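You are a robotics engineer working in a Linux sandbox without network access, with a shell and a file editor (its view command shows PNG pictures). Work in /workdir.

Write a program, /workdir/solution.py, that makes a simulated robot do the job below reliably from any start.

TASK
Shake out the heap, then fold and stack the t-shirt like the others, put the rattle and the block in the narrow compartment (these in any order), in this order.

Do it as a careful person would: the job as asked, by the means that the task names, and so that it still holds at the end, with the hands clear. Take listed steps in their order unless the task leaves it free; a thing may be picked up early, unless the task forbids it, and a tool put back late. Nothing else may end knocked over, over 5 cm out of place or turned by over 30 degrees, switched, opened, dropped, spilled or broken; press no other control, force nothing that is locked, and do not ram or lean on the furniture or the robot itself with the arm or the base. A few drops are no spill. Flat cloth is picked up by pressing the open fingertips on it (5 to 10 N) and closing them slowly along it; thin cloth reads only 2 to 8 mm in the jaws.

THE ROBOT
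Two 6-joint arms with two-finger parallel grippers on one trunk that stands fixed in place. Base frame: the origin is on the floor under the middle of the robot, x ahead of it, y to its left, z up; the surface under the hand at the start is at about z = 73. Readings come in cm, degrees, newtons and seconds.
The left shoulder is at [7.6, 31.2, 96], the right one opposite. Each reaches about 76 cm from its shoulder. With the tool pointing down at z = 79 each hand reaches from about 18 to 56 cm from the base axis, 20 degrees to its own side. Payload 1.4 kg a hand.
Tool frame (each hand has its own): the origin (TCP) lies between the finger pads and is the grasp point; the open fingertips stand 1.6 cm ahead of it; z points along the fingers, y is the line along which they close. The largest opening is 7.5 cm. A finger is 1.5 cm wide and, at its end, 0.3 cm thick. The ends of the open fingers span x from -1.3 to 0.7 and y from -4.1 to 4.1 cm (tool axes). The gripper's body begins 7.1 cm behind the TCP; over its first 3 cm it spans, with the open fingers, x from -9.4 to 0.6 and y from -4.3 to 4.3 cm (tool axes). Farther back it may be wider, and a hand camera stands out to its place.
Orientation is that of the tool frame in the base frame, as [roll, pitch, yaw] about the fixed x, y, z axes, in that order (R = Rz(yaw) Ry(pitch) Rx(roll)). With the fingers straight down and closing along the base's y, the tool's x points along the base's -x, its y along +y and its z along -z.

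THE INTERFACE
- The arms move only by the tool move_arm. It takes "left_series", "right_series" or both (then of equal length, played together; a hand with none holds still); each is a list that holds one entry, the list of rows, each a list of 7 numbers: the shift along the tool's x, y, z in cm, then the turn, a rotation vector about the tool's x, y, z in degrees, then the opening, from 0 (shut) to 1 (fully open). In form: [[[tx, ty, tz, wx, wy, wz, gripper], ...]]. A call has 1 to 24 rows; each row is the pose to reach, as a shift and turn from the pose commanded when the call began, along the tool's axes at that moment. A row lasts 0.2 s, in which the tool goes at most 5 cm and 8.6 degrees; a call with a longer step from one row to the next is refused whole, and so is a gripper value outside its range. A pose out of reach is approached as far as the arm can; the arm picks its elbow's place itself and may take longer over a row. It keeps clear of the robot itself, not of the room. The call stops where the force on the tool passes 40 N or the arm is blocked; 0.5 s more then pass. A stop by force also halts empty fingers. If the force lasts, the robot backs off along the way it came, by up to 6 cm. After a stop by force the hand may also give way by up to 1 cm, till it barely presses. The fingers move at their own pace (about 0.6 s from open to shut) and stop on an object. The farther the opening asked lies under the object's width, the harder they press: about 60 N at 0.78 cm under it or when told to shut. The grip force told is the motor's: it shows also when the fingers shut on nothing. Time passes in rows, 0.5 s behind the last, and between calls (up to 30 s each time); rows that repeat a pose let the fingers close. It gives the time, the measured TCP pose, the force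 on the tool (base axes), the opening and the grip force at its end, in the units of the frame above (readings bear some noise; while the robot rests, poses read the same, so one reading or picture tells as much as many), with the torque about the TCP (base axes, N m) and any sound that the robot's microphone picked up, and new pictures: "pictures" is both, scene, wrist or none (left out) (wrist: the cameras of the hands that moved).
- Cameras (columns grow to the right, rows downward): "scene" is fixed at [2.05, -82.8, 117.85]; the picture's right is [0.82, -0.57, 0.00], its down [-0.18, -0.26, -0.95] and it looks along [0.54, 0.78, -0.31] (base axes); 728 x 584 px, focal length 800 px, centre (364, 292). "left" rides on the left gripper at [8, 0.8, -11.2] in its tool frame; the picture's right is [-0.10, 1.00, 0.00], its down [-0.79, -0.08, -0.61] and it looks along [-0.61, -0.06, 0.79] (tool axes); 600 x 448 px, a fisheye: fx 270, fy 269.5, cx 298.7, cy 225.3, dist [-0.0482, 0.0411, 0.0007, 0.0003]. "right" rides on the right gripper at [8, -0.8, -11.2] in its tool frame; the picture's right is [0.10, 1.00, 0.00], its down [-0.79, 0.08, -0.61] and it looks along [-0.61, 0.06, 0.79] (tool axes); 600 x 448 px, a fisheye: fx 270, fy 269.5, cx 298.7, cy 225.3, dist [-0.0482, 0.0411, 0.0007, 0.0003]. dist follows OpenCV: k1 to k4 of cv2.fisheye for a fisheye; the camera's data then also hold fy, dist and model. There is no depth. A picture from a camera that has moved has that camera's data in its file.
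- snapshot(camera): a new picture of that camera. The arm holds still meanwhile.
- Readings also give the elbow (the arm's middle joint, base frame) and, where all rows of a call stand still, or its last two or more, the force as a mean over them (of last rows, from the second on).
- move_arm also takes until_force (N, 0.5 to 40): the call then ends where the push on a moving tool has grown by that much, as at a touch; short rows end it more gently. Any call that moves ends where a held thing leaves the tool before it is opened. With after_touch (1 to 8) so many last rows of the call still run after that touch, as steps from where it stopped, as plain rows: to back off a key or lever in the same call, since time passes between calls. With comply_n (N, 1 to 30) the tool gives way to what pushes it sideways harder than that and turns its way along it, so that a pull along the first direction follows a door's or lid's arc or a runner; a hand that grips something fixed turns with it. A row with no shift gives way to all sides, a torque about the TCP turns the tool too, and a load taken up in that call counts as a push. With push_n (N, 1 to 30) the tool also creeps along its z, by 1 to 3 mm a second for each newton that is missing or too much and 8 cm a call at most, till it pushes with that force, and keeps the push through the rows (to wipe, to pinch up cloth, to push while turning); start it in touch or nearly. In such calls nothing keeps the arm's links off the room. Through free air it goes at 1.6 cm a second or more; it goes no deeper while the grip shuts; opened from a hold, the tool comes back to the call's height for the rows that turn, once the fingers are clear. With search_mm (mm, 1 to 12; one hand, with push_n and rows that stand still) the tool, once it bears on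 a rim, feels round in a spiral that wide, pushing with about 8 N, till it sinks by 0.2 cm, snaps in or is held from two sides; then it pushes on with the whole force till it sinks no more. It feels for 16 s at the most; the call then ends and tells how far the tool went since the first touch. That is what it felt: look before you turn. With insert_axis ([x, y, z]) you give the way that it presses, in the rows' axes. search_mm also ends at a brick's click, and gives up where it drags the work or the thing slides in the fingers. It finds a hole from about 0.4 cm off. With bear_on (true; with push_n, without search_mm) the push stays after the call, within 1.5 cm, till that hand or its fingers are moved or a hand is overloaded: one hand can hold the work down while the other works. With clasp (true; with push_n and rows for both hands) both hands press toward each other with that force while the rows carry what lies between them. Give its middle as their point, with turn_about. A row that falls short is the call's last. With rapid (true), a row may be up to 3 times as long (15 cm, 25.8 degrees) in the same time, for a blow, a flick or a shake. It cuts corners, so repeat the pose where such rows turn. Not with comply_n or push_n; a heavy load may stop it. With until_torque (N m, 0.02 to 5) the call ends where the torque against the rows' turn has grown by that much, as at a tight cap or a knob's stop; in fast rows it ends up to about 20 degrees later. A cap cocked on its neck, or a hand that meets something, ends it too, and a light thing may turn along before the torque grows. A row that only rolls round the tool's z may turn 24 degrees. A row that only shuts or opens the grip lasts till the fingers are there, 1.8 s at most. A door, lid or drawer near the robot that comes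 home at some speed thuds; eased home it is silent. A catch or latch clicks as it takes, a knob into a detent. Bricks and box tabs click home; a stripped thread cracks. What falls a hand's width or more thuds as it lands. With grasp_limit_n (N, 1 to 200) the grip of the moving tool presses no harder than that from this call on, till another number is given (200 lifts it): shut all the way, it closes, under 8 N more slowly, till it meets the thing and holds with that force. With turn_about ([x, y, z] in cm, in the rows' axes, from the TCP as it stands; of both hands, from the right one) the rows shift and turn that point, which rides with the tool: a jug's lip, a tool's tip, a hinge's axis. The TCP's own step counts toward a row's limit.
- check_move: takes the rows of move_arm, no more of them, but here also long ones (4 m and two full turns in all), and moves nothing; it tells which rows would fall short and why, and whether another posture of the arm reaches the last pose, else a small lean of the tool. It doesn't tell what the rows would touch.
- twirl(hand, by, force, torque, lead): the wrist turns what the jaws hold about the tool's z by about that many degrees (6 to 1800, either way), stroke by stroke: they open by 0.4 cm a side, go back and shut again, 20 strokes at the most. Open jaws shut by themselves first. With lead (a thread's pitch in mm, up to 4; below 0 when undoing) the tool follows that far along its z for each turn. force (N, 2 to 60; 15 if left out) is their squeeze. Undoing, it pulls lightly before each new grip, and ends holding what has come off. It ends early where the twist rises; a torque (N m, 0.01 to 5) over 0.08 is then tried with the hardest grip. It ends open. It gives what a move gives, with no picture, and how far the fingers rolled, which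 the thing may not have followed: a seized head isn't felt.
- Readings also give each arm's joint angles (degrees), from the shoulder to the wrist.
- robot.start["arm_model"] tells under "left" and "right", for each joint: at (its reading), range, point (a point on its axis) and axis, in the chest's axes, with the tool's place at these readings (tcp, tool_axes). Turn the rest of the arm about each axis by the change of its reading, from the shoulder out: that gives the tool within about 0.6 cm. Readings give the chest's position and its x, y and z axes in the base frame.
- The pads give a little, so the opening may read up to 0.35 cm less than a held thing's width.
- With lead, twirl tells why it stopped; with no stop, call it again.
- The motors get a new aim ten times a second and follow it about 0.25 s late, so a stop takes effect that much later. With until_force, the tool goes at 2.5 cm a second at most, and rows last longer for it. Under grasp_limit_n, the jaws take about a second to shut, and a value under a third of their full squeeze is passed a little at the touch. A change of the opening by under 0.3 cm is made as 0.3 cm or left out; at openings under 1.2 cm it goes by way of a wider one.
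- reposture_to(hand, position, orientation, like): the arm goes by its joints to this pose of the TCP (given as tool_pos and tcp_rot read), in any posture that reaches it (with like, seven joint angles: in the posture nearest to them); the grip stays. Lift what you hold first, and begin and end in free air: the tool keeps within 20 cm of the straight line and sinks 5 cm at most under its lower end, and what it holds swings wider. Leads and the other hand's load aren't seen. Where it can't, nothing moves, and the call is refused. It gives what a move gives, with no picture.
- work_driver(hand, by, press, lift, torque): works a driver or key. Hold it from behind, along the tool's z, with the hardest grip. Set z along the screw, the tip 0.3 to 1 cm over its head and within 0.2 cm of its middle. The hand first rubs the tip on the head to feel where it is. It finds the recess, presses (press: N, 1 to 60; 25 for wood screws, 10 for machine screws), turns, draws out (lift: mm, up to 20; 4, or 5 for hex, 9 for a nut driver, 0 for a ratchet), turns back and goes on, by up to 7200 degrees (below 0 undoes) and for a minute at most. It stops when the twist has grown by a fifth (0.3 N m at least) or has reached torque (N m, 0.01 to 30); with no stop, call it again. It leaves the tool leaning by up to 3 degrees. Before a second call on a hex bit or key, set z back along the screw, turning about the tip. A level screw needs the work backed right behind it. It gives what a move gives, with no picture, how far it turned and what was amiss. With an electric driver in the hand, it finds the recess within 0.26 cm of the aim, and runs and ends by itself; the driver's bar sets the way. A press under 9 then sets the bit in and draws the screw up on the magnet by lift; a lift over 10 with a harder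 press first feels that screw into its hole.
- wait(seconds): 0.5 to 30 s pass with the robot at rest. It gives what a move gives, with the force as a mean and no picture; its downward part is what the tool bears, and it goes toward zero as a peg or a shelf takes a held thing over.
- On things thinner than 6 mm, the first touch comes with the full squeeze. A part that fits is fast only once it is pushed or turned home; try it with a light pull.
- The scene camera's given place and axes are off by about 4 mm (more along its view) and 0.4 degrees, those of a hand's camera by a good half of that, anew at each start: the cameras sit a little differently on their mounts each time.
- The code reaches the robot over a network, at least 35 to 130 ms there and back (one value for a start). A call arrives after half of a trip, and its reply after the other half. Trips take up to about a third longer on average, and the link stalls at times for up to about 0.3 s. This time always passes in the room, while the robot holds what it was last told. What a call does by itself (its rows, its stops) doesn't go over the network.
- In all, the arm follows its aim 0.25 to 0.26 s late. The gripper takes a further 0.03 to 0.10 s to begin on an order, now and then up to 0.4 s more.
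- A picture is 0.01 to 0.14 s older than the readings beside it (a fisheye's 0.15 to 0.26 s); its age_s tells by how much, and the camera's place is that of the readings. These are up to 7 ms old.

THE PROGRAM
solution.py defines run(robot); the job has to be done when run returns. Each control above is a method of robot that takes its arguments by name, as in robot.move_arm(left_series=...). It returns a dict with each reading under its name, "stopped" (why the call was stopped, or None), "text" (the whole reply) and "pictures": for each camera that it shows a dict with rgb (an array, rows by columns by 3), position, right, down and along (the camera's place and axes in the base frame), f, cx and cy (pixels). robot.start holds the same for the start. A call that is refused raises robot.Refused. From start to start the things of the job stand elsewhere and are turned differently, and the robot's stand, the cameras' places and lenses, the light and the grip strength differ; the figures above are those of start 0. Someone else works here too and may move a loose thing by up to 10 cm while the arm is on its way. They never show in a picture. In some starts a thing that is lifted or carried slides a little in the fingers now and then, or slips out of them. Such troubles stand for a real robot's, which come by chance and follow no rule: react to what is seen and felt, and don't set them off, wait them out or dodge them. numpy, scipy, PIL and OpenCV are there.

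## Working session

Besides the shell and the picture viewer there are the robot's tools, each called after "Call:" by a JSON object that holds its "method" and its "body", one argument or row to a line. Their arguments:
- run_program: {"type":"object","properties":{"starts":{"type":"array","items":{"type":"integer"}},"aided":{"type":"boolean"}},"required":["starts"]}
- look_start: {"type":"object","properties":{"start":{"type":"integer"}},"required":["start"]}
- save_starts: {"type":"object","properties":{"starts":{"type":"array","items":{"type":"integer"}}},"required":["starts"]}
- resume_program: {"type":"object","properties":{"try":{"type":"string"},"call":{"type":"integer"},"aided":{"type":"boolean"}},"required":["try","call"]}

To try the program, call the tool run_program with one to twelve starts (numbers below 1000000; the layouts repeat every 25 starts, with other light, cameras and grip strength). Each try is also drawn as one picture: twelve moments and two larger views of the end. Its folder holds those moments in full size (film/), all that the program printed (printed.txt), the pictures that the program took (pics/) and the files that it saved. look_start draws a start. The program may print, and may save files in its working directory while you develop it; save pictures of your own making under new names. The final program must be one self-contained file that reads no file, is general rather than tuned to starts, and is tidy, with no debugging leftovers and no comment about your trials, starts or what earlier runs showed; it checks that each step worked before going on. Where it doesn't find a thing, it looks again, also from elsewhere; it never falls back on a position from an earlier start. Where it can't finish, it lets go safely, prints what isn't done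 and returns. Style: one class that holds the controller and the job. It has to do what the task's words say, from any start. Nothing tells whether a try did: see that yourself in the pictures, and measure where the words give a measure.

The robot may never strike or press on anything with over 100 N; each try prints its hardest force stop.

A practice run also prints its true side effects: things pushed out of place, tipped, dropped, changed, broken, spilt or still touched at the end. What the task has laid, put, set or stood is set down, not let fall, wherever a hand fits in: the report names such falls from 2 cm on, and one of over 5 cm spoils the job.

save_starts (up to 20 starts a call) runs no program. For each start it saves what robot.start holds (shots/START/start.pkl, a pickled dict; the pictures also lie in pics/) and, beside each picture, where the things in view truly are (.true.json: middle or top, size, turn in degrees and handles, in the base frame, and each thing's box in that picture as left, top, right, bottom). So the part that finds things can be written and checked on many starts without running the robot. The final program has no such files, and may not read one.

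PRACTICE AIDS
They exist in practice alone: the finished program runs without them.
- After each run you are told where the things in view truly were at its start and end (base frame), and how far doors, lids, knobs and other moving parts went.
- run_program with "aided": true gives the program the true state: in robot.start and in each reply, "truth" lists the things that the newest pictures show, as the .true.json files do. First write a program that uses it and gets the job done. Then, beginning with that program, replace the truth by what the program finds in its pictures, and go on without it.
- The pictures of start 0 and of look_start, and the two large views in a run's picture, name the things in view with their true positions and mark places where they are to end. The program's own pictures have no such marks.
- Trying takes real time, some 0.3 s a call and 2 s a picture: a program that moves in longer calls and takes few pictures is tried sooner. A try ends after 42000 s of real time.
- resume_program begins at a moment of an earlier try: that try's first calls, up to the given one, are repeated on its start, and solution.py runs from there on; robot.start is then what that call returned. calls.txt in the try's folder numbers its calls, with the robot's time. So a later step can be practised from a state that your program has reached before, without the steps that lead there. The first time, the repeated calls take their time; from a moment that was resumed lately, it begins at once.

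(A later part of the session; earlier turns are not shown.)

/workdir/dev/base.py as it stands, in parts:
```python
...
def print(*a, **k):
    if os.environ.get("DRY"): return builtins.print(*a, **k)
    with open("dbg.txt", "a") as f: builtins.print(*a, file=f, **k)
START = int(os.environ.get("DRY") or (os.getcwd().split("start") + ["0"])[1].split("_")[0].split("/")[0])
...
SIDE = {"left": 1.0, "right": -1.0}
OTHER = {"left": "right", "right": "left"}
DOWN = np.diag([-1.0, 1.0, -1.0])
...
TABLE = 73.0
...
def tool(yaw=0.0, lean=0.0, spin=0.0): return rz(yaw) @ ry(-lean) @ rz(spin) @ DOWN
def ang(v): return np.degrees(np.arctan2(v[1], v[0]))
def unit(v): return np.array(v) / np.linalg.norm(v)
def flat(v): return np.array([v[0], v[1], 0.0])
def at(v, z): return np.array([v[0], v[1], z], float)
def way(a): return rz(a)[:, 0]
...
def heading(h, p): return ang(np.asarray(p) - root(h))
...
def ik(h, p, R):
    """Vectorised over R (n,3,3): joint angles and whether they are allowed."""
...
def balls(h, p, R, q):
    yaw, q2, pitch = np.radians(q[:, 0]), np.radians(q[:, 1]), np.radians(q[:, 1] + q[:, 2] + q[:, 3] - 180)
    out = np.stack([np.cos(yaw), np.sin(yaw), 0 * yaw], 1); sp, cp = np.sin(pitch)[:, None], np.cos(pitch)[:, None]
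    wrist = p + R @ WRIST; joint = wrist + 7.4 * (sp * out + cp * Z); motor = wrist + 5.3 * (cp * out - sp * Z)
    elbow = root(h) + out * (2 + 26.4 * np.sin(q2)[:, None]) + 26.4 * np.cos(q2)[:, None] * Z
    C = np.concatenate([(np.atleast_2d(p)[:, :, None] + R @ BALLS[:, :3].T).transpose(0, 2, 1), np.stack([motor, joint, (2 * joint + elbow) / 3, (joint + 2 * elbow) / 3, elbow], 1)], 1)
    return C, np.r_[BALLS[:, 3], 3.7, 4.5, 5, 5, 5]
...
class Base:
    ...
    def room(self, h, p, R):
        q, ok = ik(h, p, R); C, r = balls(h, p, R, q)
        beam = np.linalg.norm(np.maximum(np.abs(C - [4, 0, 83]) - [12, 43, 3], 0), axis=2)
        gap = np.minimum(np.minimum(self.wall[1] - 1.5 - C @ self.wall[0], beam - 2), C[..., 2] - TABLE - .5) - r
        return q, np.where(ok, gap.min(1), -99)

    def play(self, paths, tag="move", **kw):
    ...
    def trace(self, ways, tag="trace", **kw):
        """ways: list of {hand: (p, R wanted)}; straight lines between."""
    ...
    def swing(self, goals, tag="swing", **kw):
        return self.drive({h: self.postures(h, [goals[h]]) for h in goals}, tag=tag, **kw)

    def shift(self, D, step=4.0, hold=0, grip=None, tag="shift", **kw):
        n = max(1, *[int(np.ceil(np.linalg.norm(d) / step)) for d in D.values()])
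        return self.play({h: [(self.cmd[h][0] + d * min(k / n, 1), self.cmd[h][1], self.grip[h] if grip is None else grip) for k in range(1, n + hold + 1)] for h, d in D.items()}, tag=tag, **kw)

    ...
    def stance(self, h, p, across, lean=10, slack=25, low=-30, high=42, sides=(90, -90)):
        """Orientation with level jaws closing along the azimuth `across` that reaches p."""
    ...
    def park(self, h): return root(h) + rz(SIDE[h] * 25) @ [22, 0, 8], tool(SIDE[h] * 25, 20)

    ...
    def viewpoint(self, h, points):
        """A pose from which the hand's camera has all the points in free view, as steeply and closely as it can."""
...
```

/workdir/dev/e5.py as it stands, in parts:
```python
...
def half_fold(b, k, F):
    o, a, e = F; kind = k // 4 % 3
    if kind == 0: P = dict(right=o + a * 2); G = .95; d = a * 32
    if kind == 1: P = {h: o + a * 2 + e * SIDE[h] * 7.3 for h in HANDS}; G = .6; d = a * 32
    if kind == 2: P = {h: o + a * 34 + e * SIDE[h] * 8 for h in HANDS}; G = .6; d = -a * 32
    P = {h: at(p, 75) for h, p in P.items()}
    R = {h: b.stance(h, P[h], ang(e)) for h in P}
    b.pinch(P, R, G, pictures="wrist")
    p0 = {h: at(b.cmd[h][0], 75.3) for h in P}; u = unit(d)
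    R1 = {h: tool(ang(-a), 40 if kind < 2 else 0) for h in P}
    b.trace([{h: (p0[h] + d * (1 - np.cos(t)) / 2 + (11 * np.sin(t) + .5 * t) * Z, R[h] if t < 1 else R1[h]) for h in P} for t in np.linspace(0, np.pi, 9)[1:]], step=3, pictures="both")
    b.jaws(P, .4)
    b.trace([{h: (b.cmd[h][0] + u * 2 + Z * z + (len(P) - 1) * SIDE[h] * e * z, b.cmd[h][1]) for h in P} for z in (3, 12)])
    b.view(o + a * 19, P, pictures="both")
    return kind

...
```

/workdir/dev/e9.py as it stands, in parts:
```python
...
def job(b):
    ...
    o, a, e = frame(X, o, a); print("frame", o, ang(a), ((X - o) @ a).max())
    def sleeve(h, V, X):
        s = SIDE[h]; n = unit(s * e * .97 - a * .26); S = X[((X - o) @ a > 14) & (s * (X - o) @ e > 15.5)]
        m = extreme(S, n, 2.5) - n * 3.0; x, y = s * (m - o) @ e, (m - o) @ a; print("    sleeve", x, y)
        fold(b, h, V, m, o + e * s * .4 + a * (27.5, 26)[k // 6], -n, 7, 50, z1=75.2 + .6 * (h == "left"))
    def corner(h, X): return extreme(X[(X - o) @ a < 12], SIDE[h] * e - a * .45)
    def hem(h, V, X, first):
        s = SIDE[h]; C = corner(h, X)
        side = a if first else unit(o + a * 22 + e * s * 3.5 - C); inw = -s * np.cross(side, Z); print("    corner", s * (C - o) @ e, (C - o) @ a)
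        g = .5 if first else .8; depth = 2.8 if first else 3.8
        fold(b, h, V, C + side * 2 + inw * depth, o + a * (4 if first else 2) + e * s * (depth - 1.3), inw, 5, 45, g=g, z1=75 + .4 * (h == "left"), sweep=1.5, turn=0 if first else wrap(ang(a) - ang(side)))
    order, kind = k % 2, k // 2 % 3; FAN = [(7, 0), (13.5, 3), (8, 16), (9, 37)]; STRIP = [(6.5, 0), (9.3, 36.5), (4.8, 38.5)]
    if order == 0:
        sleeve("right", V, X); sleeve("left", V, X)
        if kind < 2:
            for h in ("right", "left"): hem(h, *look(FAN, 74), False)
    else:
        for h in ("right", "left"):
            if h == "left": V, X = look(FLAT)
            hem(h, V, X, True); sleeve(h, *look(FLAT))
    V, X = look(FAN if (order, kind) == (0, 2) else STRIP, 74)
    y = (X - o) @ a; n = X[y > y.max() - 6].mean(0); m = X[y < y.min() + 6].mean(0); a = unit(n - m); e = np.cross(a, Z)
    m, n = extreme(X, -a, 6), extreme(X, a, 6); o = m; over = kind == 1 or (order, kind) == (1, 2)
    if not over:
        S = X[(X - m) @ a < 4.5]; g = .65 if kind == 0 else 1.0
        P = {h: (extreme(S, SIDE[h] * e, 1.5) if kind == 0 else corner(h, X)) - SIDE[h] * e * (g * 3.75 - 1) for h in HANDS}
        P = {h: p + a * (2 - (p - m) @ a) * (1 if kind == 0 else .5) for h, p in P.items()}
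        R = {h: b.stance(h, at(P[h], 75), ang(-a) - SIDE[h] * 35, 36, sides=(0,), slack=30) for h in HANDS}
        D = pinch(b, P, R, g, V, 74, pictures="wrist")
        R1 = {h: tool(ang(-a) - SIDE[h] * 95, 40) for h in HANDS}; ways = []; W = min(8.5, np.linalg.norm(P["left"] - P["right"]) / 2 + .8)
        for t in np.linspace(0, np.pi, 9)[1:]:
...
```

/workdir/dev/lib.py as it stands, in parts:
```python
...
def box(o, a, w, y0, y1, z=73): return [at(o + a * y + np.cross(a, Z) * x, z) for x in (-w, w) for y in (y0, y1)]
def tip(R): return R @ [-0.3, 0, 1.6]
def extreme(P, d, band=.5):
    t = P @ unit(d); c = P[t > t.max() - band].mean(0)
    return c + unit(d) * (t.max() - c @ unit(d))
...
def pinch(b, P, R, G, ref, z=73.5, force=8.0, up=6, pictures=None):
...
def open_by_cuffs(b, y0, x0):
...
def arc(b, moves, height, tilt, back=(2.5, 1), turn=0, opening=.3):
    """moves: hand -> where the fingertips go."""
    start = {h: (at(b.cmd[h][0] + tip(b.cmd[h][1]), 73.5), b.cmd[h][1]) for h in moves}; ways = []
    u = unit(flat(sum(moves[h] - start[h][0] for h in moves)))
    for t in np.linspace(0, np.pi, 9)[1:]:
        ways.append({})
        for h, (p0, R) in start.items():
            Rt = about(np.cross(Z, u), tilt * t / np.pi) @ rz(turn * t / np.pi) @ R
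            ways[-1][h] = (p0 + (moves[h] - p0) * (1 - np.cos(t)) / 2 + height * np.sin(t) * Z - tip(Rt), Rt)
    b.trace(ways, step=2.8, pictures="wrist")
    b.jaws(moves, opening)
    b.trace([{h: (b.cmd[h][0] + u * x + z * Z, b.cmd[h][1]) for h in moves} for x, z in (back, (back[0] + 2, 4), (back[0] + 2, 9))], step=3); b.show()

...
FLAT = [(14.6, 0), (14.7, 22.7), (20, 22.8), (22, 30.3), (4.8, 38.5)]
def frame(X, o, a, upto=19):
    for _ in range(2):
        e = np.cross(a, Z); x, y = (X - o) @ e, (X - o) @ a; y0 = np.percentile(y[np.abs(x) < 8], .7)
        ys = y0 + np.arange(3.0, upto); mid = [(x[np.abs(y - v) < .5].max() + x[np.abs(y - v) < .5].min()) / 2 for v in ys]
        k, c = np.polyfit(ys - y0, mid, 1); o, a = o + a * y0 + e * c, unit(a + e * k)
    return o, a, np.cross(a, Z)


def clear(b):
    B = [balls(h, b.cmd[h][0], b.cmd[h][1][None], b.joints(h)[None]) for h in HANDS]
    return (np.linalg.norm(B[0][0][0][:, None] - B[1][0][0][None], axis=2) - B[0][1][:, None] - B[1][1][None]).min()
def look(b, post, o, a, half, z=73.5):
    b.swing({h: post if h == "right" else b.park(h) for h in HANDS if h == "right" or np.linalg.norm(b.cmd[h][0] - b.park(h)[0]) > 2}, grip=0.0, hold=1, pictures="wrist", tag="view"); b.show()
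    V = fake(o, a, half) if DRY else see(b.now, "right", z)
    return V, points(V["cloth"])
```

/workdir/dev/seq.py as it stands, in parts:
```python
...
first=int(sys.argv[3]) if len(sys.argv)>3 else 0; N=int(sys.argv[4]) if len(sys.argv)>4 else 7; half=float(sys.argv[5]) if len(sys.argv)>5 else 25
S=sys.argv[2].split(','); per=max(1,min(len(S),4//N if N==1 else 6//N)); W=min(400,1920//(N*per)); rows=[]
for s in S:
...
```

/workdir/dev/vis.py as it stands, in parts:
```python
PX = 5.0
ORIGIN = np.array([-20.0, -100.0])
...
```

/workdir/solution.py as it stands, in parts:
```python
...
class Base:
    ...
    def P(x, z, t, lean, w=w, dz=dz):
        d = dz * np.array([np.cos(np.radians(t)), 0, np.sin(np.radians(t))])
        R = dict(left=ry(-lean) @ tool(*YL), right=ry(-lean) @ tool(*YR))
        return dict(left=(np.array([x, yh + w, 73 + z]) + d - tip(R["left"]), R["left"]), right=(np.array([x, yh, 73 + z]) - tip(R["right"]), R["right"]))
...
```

View /tmp/v.png

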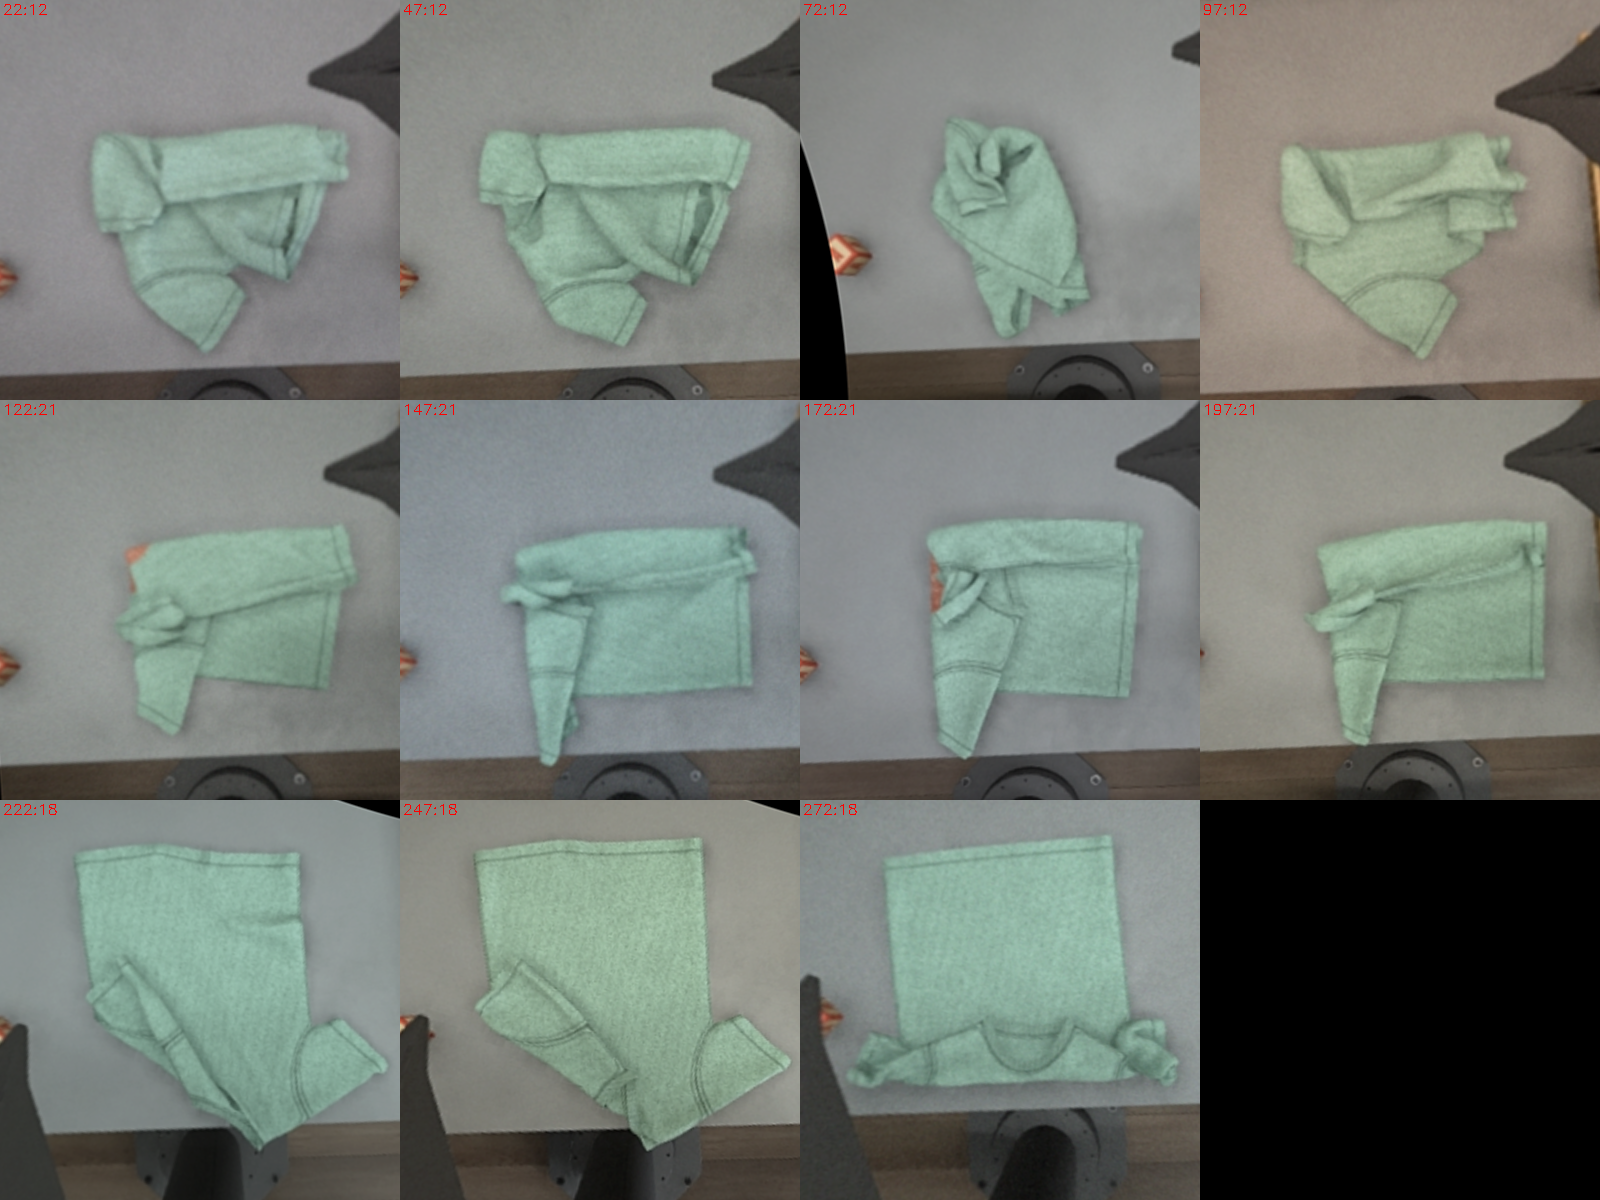

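```bash
cd /workdir/dev; grep -A2 -E "^1[0-6] trace" ../runs/014_start247/dbg.txt | grep -E "left|right" | cut -c1-130; python - <<'E'
s=open('e9.py').read()
tail=s[s.index('    V, X = look(FAN if (order, kind) == (0, 2)'):]
mid=s[s.index('    def sleeve(h, V, X):'):s.index('    order, kind = k % 2')]
tail=tail.replace('(order, kind) == (0, 2)','kind == 2').replace('kind == 1 or (order, kind) == (1, 2)','kind in (1, 3)').replace('look(','view(')
open('e11.py','w').write('''
def covered(V, p):
    i, j = np.round((p[:2] - ORIGIN) * PX).astype(int)
    return V["cloth"][i - 5:i + 6, j - 5:j + 6].mean()

def brush(b, o, a, e, strokes, anchor=True, g=0.0, z=.7):
    R = dict(left=tool(-80, 42), right=tool(80, 42) if g == 0 else tool(20, 30))
    T = lambda h, x, y, z: {h: (at(o + a * y + e * x, 73.2 + z) - tip(R[h]), R[h])}
    ax = 2.8 if g == 0 else 7
    if anchor:
        b.swing({**T("left", ax, 2.5, 5), **T("right", -2.8, 7.5, 6)}, grip=dict(left=0.0, right=g)); print("    clear", clear(b))
        b.play(dict(left=[(b.cmd["left"][0] + (v - 5) * Z, b.cmd["left"][1], 0) for v in (3, 1.5, .8, .4, 0, -.4, -1, -1.6)]))
    else: b.swing(T("right", -2.8, 7.5, 6), grip=g)
    for path in strokes:
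        (x, y) = path[0]
        b.trace([T("right", x, y, 5), T("right", x, y, z + .8)], step=3.5); print("    clear", clear(b))
        b.trace([T("right", x, y, z) for x, y in path] + [T("right", *path[-1], 6)], step=2.5)
    if anchor: b.shift(dict(left=8 * Z))

def job(b):
    k = START // 25
    y0, x0 = -5, 48; b.wall = (way(0), 77)
    open_by_cuffs(b, y0, x0)
    o, a = flat([x0 + 17, y0]), way(180)
    post = b.viewpoint("right", box(o, a, 20, 0, 39))
    view = lambda half, z=73.5: look(b, post, o, a, half, z)
    V, X = view([(14.5, 0), (14.5, 14), (22, 17), (22, 24)]); o, a, e = frame(X, o, a, 10)
    s0 = (-2.8, 7.5)
    if k % 4 == 0: brush(b, o, a, e, [[s0, (-4, 40)], [s0, (4.5, 10), (13, 38)]])
    if k % 4 == 1: brush(b, o, a, e, [[s0, (-4, 40)], [(-3, 14), (20, 36)]])
    if k % 4 == 2: brush(b, o, a, e, [[(-2, 7), (0, 9), (0, 41)]], g=1.0)
    if k % 4 == 3: brush(b, o, a, e, [[s0, (-4, 36)]], anchor=False, z=(.7, .9, 1.1)[k // 4])
    for n in range(3):
        V, X = view(FLAT); o, a, e = frame(X, o, a, 10)
        miss = [s for s in (-1, 1) if min(covered(V, o + e * s * x + a * y) for x, y in ((7, 35), (12.5, 33), (18.5, 28.5))) < .5]; print("   missing", miss)
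        if not miss: break
        if n == 2: return
        brush(b, o, a, e, [[s0, (s * 2, 9.5), (s * (10, 18)[n], 39)] for s in miss])
    o, a, e = frame(X, o, a); print("frame", o, ang(a), ((X - o) @ a).max())
'''+mid+'''    order, kind = [(0, 0), (0, 1), (3, 0), (3, 3), (0, 2), (0, 2), (2, 0), (2, 1), (1, 0), (2, 3), (1, 1), (2, 0)][k]
    FAN = [(7, 0), (13.5, 3), (8, 16), (9, 37)]; STRIP = [(6.5, 0), (9.3, 36.5), (4.8, 38.5)]
    if order in (0, 3):
        sleeve("right", V, X); sleeve("left", V, X)
        if order == 3:
            view(FAN, 74)
            for h in ("right", "left"):
                R = tool(heading(h, o), 40); T = lambda x, y, z: {h: (at(o + a * y + e * x * SIDE[h], z) - tip(R), R)}
                b.swing({**T(5, 19, 81), OTHER[h]: b.park(OTHER[h])}, grip=0.0)
                b.trace([T(6, 19, 75.2), T(6, 10, 74.8), T(4.5, 2, 74.3), T(4.5, 2, 81)], step=2)
        elif kind < 2:
            for h in ("right", "left"): hem(h, *view(FAN, 74), False)
    elif order == 1:
        for h in ("right", "left"):
            if h == "left": V, X = view(FLAT)
            hem(h, V, X, True); sleeve(h, *view(FLAT))
    else:
        for h in ("right", "left"):
            if h == "left": V, X = view(FLAT)
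            s, g = SIDE[h], OTHER[h]; n = unit(s * e * .97 - a * .26); S = X[((X - o) @ a > 14) & (s * (X - o) @ e > 15.5)]
            C = corner(h, X); P = {h: C + a * 2 - s * e * .7, g: extreme(S, n, 2.5) - n * 1.2}
            R = {h: b.stance(h, at(P[h], 75), ang(e), 20, slack=30), g: b.stance(g, at(P[g], 75), ang(n), 20, slack=60)}
            D = pinch(b, P, R, .55, V); print("    clear", clear(b))
            line = C - s * e * (14.6 - 7.9)
            arc(b, {j: at(P[j] + D[j] - s * e * (2 * (s * (P[j] - line) @ e) - 3), 74.8) for j in P}, {h: 4.5, g: 8}, 40, (2, 1)); print("    clear", clear(b))
'''+tail)
t=open('lib.py').read().replace("+ height * np.sin(t) * Z","+ (height[h] if isinstance(height, dict) else height) * np.sin(t) * Z")
open('lib.py','w').write(t)
E
cat base.py vis.py lib.py e11.py > ../solution.py; for s in 22 47 72 97 122 172 222 247; do echo == $s $(python dry.py $s | grep -E "IK|Error|clear|line" | cut -c1-60 | sed 's/\(\.[0-9]\)[0-9]*/\1/g'); done
```

```text
    left [60.4  3.1 76. ] err [0.  0.1 0.3] [ 0.1 -0.5  0.3] F [-3.8, 1.8, 1.1] w 0.0 41.5 [-20.  71.  49.  30. -36. -52.]
    right [55.8 -5.4 76.7] err [0.1 0.  0.4] [-0.4 -0.6  0.2] F [0.3, -0.4, 0.7] w 0.0 38.1 [19. 61. 67. 29. 35. 53.]
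    left [60.4  3.  74.7] err [ 0.1 -0.   0.2] [ 0.1 -0.4  0.2] F [-4.2, 0.7, 0.6] w 0.0 41.2 [-20.  73.  48.  29. -36. -52.]
    right [55.8 -5.5 75.4] err [ 0.1 -0.   0.3] [-0.4 -0.4  0.1] F [-2.0, -0.7, 0.8] w 0.0 37.8 [19. 62. 67. 27. 35. 53.]
    left [61.1  2.8 74.5] err [ 0.8 -0.3  1.9] [-0.8 -2.1  0.2] F [1.1, 0.7, 2.1] w 0.0 40.9 [-20.  74.  48.  27. -36. -52.]
    right [55.7 -5.4 75.2] err [0.  0.  0.3] [-0.3 -0.3  0.2] F [0.6, 0.5, 0.6] w 0.0 38.3 [19. 63. 67. 27. 35. 53.]
    right [46.5 -5.8 74.8] err [ 0.2  0.3 -0.1] [ 0.2 -0.3  0.3] F [2.6, 0.4, -0.7] w 0.0 37.6 [ 23.  46. 102.   6.  34.  49.]
    right [34.5 -6.8 74.8] err [ 0.2  0.  -0.1] [ 0.2 -0.4  0.4] F [1.6, 0.4, 0.6] w 0.0 38.6 [ 30.  31. 135. -16.  31.  42.]
    right [23.2 -7.7 74.9] err [-0.1 -0.1 -0. ] [-0.2  0.2 -0.1] F [-0.1, -0.4, 0.2] w 0.0 38.2 [ 43.  19. 155. -25.  23.  30.]
== 22 clear 3.6 clear 4.4 clear 4.4
== 47 clear 3.6 clear 4.4 clear 6.2
== 72 clear 4.0 clear 3.9
== 97 clear 50.8
== 122 clear 3.6 clear 4.4 clear 4.4
== 172 clear 4.0 clear 3.9 clear 2.9 clear 6.0 clear -3.2 clear 3.2
== 222 clear 3.6 clear 4.4 clear 4.4
== 247 clear 3.6 clear 4.4 clear 6.2 clear 2.9 clear 6.0 clear -3.2 clear 3.2
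```

```bash
cd /workdir/dev; cat >> lib.py <<'E'
def stances(b, P, across, slack, lean=20):
    C = {}
    for h in P:
        G = np.array([(across[h] + s + d, l, abs(d)) for s in (90, -90) for d in range(-slack[h], slack[h] + 1, 10) for l in range(-30, 43, 6)], float)
        Rs = Rot.from_euler("yz", np.c_[-G[:, 1], G[:, 0]], degrees=True).as_matrix() @ DOWN
        p = at(P[h], TABLE + .2) - Rs @ [-0.3, 0, 1.6]
        (q, low), (_, high) = b.room(h, p, Rs), b.room(h, p + 6 * Z, Rs)
        gap = np.where(ik(h, p - 2 * Z, Rs)[1], np.minimum(low, high), -99)
        C[h] = (.5 * np.abs(G[:, 1] - lean) + 60 * (G[:, 2] / slack[h]) ** 2 + .1 * np.abs(q[:, 5]) - 100 * np.minimum(gap, 0), Rs, *balls(h, p, Rs, q))
    (c1, R1, B1, r), (c2, R2, B2, _) = C["left"], C["right"]
    gap = (np.linalg.norm(B1[:, None, :, None] - B2[None, :, None], axis=4) - r[:, None] - r).min((2, 3))
    cost = c1[:, None] + c2 + 30 * np.maximum(4 - gap, 0); i, j = np.unravel_index(cost.argmin(), cost.shape)
    if cost[i, j] > 200: print("   IK/room stances", cost[i, j])
    return dict(left=R1[i], right=R2[j])
E
python - <<'E'
s=open('e11.py').read()
s=s.replace("R = {h: b.stance(h, at(P[h], 75), ang(e), 20, slack=30), g: b.stance(g, at(P[g], 75), ang(n), 20, slack=60)}","R = stances(b, P, {h: ang(e), g: ang(n)}, {h: 40, g: 60})")
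open('e11.py','w').write(s)
E
cat base.py vis.py lib.py e11.py > ../solution.py; for s in 172; do echo == $s $(python dry.py $s | grep -E "IK|Error|clear|line" | cut -c1-60 | sed 's/\(\.[0-9]\)[0-9]*/\1/g'); done
```

```text
== 172 clear 4.0 clear 3.9 clear 5.8 clear 5.5 clear 4.2 clear 6.6
```

Call:
{"method": "run_program", "body": {
  "starts": [22,47,72,97,122,147,172,197,222,247,272,297],
  "aided": true
}}

```text
start 22: the program ran to its end; ended at 83 s after 31 calls; force stops 0; side effects: none; picture: runs/015_start22/film.png
truly, at the start (base frame, cm): green baby t-shirt middle [47.1, -4.9, 75.3], its own corners (two of the hem, then the upper outer ends) [[38.0, -4.9, 73.2], [43.6, -12.1, 74.5], [50.6, -14.7, 74.1], [45.9, 5.8, 73.1]], the middle of its top edge [56.8, -10.5, 74.5], 24% lying open; rattle middle [40.8, 39.3, 74.6], turned -101.0 degrees; narrow compartment top [65.1, -43.4, 73.6], turned -87.0 degrees; block middle [38.9, 22.0, 74.9], turned -47.0 degrees; folded baby t-shirt middle [47.4, -44.8, 76.6], turned -86.0 degrees; folded baby t-shirt middle [48.0, -44.1, 74.6], turned -88.0 degrees
truly, at the end (base frame, cm): green baby t-shirt middle [45.3, 2.7, 73.6], its own corners (two of the hem, then the upper outer ends) [[67.8, 11.8, 73.9], [58.9, -7.5, 73.8], [38.5, -18.8, 73.4], [39.6, 7.6, 74.5]], the middle of its top edge [28.4, 2.9, 73.2], 72% lying open; rattle middle [40.8, 39.3, 74.6], turned -101.0 degrees; narrow compartment top [65.1, -43.4, 73.6], turned -87.0 degrees; block middle [38.9, 22.0, 74.9], turned -47.0 degrees
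truly, parts that move: light switch rocker turns from -7 (shut) to 7 (open) degrees: -7 at the start, -7 to -7 on the way, -7 at the end

start 47: the program ran to its end; ended at 78 s after 33 calls; force stops 0; side effects: none; picture: runs/015_start47/film.png
truly, at the start (base frame, cm): green baby t-shirt middle [47.1, -4.9, 75.3], its own corners (two of the hem, then the upper outer ends) [[38.0, -4.8, 73.2], [43.6, -12.1, 74.5], [50.6, -14.7, 74.1], [45.9, 5.8, 73.1]], the middle of its top edge [56.9, -10.5, 74.5], 24% lying open; rattle middle [40.7, 39.3, 74.6], turned -101.0 degrees; narrow compartment top [65.1, -43.3, 73.6], turned -87.0 degrees; block middle [38.9, 22.0, 74.9], turned -47.0 degrees
truly, at the end (base frame, cm): green baby t-shirt middle [47.7, 1.9, 73.4], its own corners (two of the hem, then the upper outer ends) [[68.2, 15.3, 73.8], [66.4, -12.6, 74.2], [36.6, -18.9, 74.2], [43.0, 9.5, 74.8]], the middle of its top edge [30.8, 2.8, 73.2], 90% lying open; rattle middle [40.7, 39.3, 74.6], turned -101.0 degrees; narrow compartment top [65.1, -43.3, 73.6], turned -87.0 degrees; block middle [38.9, 22.0, 74.9], turned -47.0 degrees
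truly, parts that move: light switch rocker turns from -7 (shut) to 7 (open) degrees: -7 at the start, -7 to -7 on the way, -7 at the end

start 72: the program ran to its end; ended at 69 s after 27 calls; force stops 0; side effects: tee pile was pushed out of place; picture: runs/015_start72/film.png
truly, at the start (base frame, cm): green baby t-shirt middle [47.1, -4.9, 75.3], its own corners (two of the hem, then the upper outer ends) [[38.0, -4.8, 73.2], [43.6, -12.1, 74.5], [50.6, -14.7, 74.1], [45.9, 5.8, 73.1]], the middle of its top edge [56.9, -10.5, 74.5], 24% lying open; rattle middle [40.7, 39.3, 74.6], turned -101.0 degrees; narrow compartment top [65.1, -43.3, 73.6], turned -87.0 degrees; block middle [38.9, 22.0, 74.9], turned -47.0 degrees
truly, at the end (base frame, cm): green baby t-shirt middle [45.1, 0.2, 73.4], its own corners (two of the hem, then the upper outer ends) [[67.6, 9.9, 74.3], [59.6, -16.1, 73.7], [30.7, -18.7, 74.0], [50.1, 9.3, 74.4]], the middle of its top edge [27.7, 3.4, 73.2], 82% lying open; rattle middle [40.7, 39.3, 74.6], turned -101.0 degrees; narrow compartment top [65.0, -43.9, 73.6], turned -86.0 degrees; block middle [38.9, 22.0, 74.9], turned -47.0 degrees
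truly, parts that move: light switch rocker turns from -7 (shut) to 7 (open) degrees: -7 at the start, -7 to -7 on the way, -7 at the end

start 97: the program ran to its end; ended at 56 s after 25 calls; force stops 0; side effects: baby tee on the floor; picture: runs/015_start97/film.png
truly, at the start (base frame, cm): green baby t-shirt middle [47.1, -4.9, 75.3], its own corners (two of the hem, then the upper outer ends) [[38.0, -4.9, 73.2], [43.6, -12.1, 74.5], [50.6, -14.7, 74.1], [45.9, 5.8, 73.1]], the middle of its top edge [56.8, -10.5, 74.5], 24% lying open; rattle middle [40.8, 39.3, 74.6], turned -101.0 degrees; narrow compartment top [65.1, -43.4, 73.6], turned -87.0 degrees; block middle [38.9, 22.0, 74.9], turned -47.0 degrees; folded baby t-shirt middle [47.4, -44.8, 76.6], turned -86.0 degrees; folded baby t-shirt middle [48.0, -44.1, 74.6], turned -88.0 degrees
truly, at the end (base frame, cm): green baby t-shirt middle [26.3, 8.9, 1.9], its own corners (two of the hem, then the upper outer ends) [[23.8, 1.4, 6.4], [27.3, -11.3, 0.8], [27.0, 2.8, 0.1], [16.5, 21.3, 0.5]], the middle of its top edge [26.5, 19.6, 0.4], 32% lying open; rattle middle [40.8, 39.3, 74.6], turned -101.0 degrees; narrow compartment top [65.1, -43.4, 73.6], turned -87.0 degrees; block middle [38.9, 22.0, 74.9], turned -47.0 degrees
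truly, parts that move: light switch rocker turns from -7 (shut) to 7 (open) degrees: -7 at the start, -7 to -7 on the way, -7 at the end
EXC tion_base_impl.py", line 4866, in _quantile
    slices_having_nans = np.isnan(arr[-1, ...])
                                  ~~~^^^^^^^^^
IndexError: index -1 is out of bounds for axis 0 with size 0

start 122: the program ran to its end; ended at 85 s after 31 calls; force stops 0; side effects: none; picture: runs/015_start122/film.png
truly, at the start (base frame, cm): green baby t-shirt middle [47.1, -4.9, 75.3], its own corners (two of the hem, then the upper outer ends) [[38.0, -4.8, 73.2], [43.6, -12.1, 74.5], [50.6, -14.7, 74.1], [45.9, 5.8, 73.1]], the middle of its top edge [56.9, -10.5, 74.5], 24% lying open; rattle middle [40.7, 39.3, 74.6], turned -101.0 degrees; narrow compartment top [65.1, -43.3, 73.6], turned -87.0 degrees; block middle [38.9, 22.0, 74.9], turned -47.0 degrees; folded baby t-shirt middle [47.4, -44.7, 76.6], turned -85.0 degrees; folded baby t-shirt middle [48.0, -44.1, 74.6], turned -88.0 degrees
truly, at the end (base frame, cm): green baby t-shirt middle [45.5, 2.2, 73.7], its own corners (two of the hem, then the upper outer ends) [[67.6, 11.6, 74.2], [59.6, -5.9, 73.6], [41.7, -18.4, 74.4], [36.3, 8.5, 74.3]], the middle of its top edge [29.3, 1.2, 73.2], 69% lying open; rattle middle [40.7, 39.3, 74.6], turned -101.0 degrees; narrow compartment top [65.1, -43.3, 73.6], turned -87.0 degrees; block middle [38.9, 22.0, 74.9], turned -47.0 degrees
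truly, parts that move: light switch rocker turns from -7 (shut) to 7 (open) degrees: -7 at the start, -7 to -7 on the way, -7 at the end

start 147: the program ran to its end; ended at 77 s after 33 calls; force stops 0; side effects: none; picture: runs/015_start147/film.png
truly, at the start (base frame, cm): green baby t-shirt middle [47.1, -4.9, 75.3], its own corners (two of the hem, then the upper outer ends) [[38.0, -4.8, 73.2], [43.6, -12.1, 74.5], [50.6, -14.7, 74.1], [45.9, 5.8, 73.1]], the middle of its top edge [56.9, -10.5, 74.5], 24% lying open; rattle middle [40.7, 39.3, 74.6], turned -101.0 degrees; narrow compartment top [65.1, -43.3, 73.6], turned -87.0 degrees; block middle [38.9, 22.0, 74.9], turned -47.0 degrees; folded baby t-shirt middle [47.4, -44.7, 76.6], turned -85.0 degrees; folded baby t-shirt middle [48.0, -44.1, 74.6], turned -88.0 degrees; wooden gift tray middle [52.3, -44.1, 74.3], turned -87.0 degrees
truly, at the end (base frame, cm): green baby t-shirt middle [48.0, 1.5, 73.3], its own corners (two of the hem, then the upper outer ends) [[68.7, 14.9, 73.4], [66.7, -13.5, 73.7], [37.3, -19.8, 74.3], [41.2, 10.6, 74.7]], the middle of its top edge [31.1, 2.4, 73.2], 91% lying open; rattle middle [40.7, 39.3, 74.6], turned -101.0 degrees; narrow compartment top [65.1, -43.3, 73.6], turned -87.0 degrees; block middle [38.9, 22.0, 74.9], turned -47.0 degrees
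truly, parts that move: light switch rocker turns from -7 (shut) to 7 (open) degrees: -7 at the start, -7 to -7 on the way, -7 at the end

start 172: the program ran to its end; ended at 69 s after 27 calls; force stops 0; side effects: none; picture: runs/015_start172/film.png
truly, at the start (base frame, cm): green baby t-shirt middle [47.1, -4.9, 75.3], its own corners (two of the hem, then the upper outer ends) [[38.0, -4.8, 73.2], [43.6, -12.1, 74.5], [50.6, -14.7, 74.1], [45.9, 5.8, 73.1]], the middle of its top edge [56.9, -10.5, 74.5], 24% lying open; rattle middle [40.7, 39.3, 74.6], turned -101.0 degrees; narrow compartment top [65.1, -43.3, 73.6], turned -87.0 degrees; block middle [38.9, 22.0, 74.9], turned -47.0 degrees
truly, at the end (base frame, cm): green baby t-shirt middle [46.0, 0.0, 73.3], its own corners (two of the hem, then the upper outer ends) [[66.3, 13.4, 74.2], [64.5, -14.5, 74.3], [36.0, -21.5, 74.1], [36.5, 12.0, 74.3]], the middle of its top edge [29.1, 0.8, 73.3], 90% lying open; rattle middle [40.7, 39.3, 74.6], turned -101.0 degrees; narrow compartment top [65.1, -43.3, 73.6], turned -87.0 degrees; block middle [38.9, 22.0, 74.9], turned -47.0 degrees
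truly, parts that move: light switch rocker turns from -7 (shut) to 7 (open) degrees: -7 at the start, -7 to -7 on the way, -7 at the end

start 197: the program ran to its end; ended at 60 s after 25 calls; force stops 0; side effects: baby tee on the floor; picture: runs/015_start197/film.png
truly, at the start (base frame, cm): green baby t-shirt middle [47.1, -4.9, 75.3], its own corners (two of the hem, then the upper outer ends) [[38.0, -4.9, 73.2], [43.6, -12.1, 74.5], [50.6, -14.7, 74.1], [45.9, 5.8, 73.1]], the middle of its top edge [56.8, -10.5, 74.5], 24% lying open; rattle middle [40.8, 39.3, 74.6], turned -101.0 degrees; narrow compartment top [65.1, -43.4, 73.6], turned -87.0 degrees; block middle [38.9, 22.0, 74.9], turned -47.0 degrees; folded baby t-shirt middle [47.4, -44.8, 76.6], turned -86.0 degrees; folded baby t-shirt middle [48.0, -44.1, 74.6], turned -88.0 degrees
truly, at the end (base frame, cm): green baby t-shirt middle [25.7, 16.5, 1.7], its own corners (two of the hem, then the upper outer ends) [[29.8, 4.7, 4.0], [24.1, -0.4, 4.7], [27.5, 12.4, 0.1], [13.7, 22.6, 3.2]], the middle of its top edge [29.5, 32.3, 0.5], 36% lying open; rattle middle [40.8, 39.3, 74.6], turned -101.0 degrees; narrow compartment top [65.1, -43.4, 73.6], turned -87.0 degrees; block middle [38.9, 22.0, 74.9], turned -47.0 degrees
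truly, parts that move: light switch rocker turns from -7 (shut) to 7 (open) degrees: -7 at the start, -7 to -7 on the way, -7 at the end
EXC tion_base_impl.py", line 4866, in _quantile
    slices_having_nans = np.isnan(arr[-1, ...])
                                  ~~~^^^^^^^^^
IndexError: index -1 is out of bounds for axis 0 with size 0

start 222: the program ran to its end; ended at 76 s after 29 calls; force stops 0; side effects: none; picture: runs/015_start222/film.png
truly, at the start (base frame, cm): green baby t-shirt middle [47.1, -4.9, 75.3], its own corners (two of the hem, then the upper outer ends) [[38.0, -4.9, 73.2], [43.6, -12.1, 74.5], [50.6, -14.7, 74.1], [45.9, 5.8, 73.1]], the middle of its top edge [56.8, -10.5, 74.5], 24% lying open; rattle middle [40.8, 39.3, 74.6], turned -101.0 degrees; narrow compartment top [65.1, -43.4, 73.6], turned -87.0 degrees; block middle [38.9, 22.0, 74.9], turned -47.0 degrees; folded baby t-shirt middle [47.4, -44.8, 76.6], turned -86.0 degrees; folded baby t-shirt middle [48.0, -44.1, 74.6], turned -88.0 degrees
truly, at the end (base frame, cm): green baby t-shirt middle [47.0, 1.1, 73.7], its own corners (two of the hem, then the upper outer ends) [[67.2, 13.2, 73.6], [56.3, -9.3, 73.5], [45.8, -19.5, 73.4], [36.9, 7.0, 74.1]], the middle of its top edge [31.0, -1.3, 73.2], 71% lying open; rattle middle [40.8, 39.3, 74.6], turned -101.0 degrees; narrow compartment top [65.1, -43.4, 73.6], turned -87.0 degrees; block middle [38.9, 22.0, 74.9], turned -47.0 degrees
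truly, parts that move: light switch rocker turns from -7 (shut) to 7 (open) degrees: -7 at the start, -7 to -7 on the way, -7 at the end

start 247: the program ran to its end; ended at 76 s after 31 calls; force stops 0; side effects: none; picture: runs/015_start247/film.png
truly, at the start (base frame, cm): green baby t-shirt middle [47.1, -4.9, 75.3], its own corners (two of the hem, then the upper outer ends) [[38.0, -4.9, 73.2], [43.6, -12.1, 74.5], [50.6, -14.7, 74.1], [45.9, 5.8, 73.1]], the middle of its top edge [56.8, -10.5, 74.5], 24% lying open; rattle middle [40.8, 39.3, 74.6], turned -101.0 degrees; narrow compartment top [65.1, -43.4, 73.6], turned -87.0 degrees; block middle [38.9, 22.0, 74.9], turned -47.0 degrees; folded baby t-shirt middle [47.4, -44.8, 76.6], turned -86.0 degrees; folded baby t-shirt middle [48.0, -44.1, 74.6], turned -88.0 degrees
truly, at the end (base frame, cm): green baby t-shirt middle [47.0, 1.5, 73.3], its own corners (two of the hem, then the upper outer ends) [[67.3, 14.2, 73.2], [65.2, -14.1, 74.3], [35.4, -19.3, 73.9], [36.4, 15.0, 74.5]], the middle of its top edge [30.2, 3.4, 73.2], 92% lying open; rattle middle [40.8, 39.3, 74.6], turned -101.0 degrees; narrow compartment top [65.1, -43.4, 73.6], turned -87.0 degrees; block middle [38.9, 22.0, 74.9], turned -47.0 degrees
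truly, parts that move: light switch rocker turns from -7 (shut) to 7 (open) degrees: -7 at the start, -7 to -7 on the way, -7 at the end

start 272: the program ran to its end; ended at 75 s after 27 calls; force stops 0; side effects: none; picture: runs/015_start272/film.png
truly, at the start (base frame, cm): green baby t-shirt middle [47.1, -4.9, 75.3], its own corners (two of the hem, then the upper outer ends) [[38.0, -4.9, 73.2], [43.6, -12.1, 74.5], [50.6, -14.7, 74.1], [45.9, 5.8, 73.1]], the middle of its top edge [56.8, -10.5, 74.5], 24% lying open; rattle middle [40.8, 39.3, 74.6], turned -101.0 degrees; narrow compartment top [65.1, -43.4, 73.6], turned -87.0 degrees; block middle [38.9, 22.0, 74.9], turned -47.0 degrees; folded baby t-shirt middle [47.4, -44.8, 76.6], turned -86.0 degrees; folded baby t-shirt middle [48.0, -44.1, 74.6], turned -88.0 degrees
truly, at the end (base frame, cm): green baby t-shirt middle [46.9, 1.6, 73.4], its own corners (two of the hem, then the upper outer ends) [[66.5, 14.2, 74.1], [65.5, -11.4, 73.8], [37.1, -19.3, 74.2], [38.0, 10.9, 74.7]], the middle of its top edge [30.1, 3.1, 73.2], 86% lying open; rattle middle [40.8, 39.3, 74.6], turned -101.0 degrees; narrow compartment top [65.1, -43.4, 73.6], turned -87.0 degrees; block middle [38.9, 22.0, 74.9], turned -47.0 degrees
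truly, parts that move: light switch rocker turns from -7 (shut) to 7 (open) degrees: -7 at the start, -7 to -7 on the way, -7 at the end

start 297: the program ran to its end; ended at 64 s after 25 calls; force stops 0; side effects: none; picture: runs/015_start297/film.png
truly, at the start (base frame, cm): green baby t-shirt middle [47.1, -4.9, 75.3], its own corners (two of the hem, then the upper outer ends) [[38.0, -4.9, 73.2], [43.6, -12.1, 74.5], [50.6, -14.7, 74.1], [45.9, 5.8, 73.1]], the middle of its top edge [56.8, -10.5, 74.5], 24% lying open; rattle middle [40.8, 39.3, 74.6], turned -101.0 degrees; narrow compartment top [65.1, -43.4, 73.6], turned -87.0 degrees; block middle [38.9, 22.0, 74.9], turned -47.0 degrees
truly, at the end (base frame, cm): green baby t-shirt middle [45.7, -2.5, 73.4], its own corners (two of the hem, then the upper outer ends) [[64.6, 12.7, 73.3], [65.6, -16.0, 73.8], [36.9, -24.6, 73.9], [32.7, 8.7, 74.6]], the middle of its top edge [28.9, -3.0, 73.2], 91% lying open; rattle middle [40.8, 39.3, 74.6], turned -101.0 degrees; narrow compartment top [65.1, -43.4, 73.6], turned -87.0 degrees; block middle [38.9, 22.0, 74.9], turned -47.0 degrees
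truly, parts that move: light switch rocker turns from -7 (shut) to 7 (open) degrees: -7 at the start, -7 to -7 on the way, -7 at the end
```

```bash
cd /workdir/dev; sed -i 's/per=max(1,min(len(S),4\/\/N if N==1 else 6\/\/N))/per=max(1,min(len(S),6\/\/N if N<4 else 8\/\/N))/' seq.py; python seq.py 015 22,122,47,147,247,72,172,272,297,97 0 4
```

```text
(no output)
```

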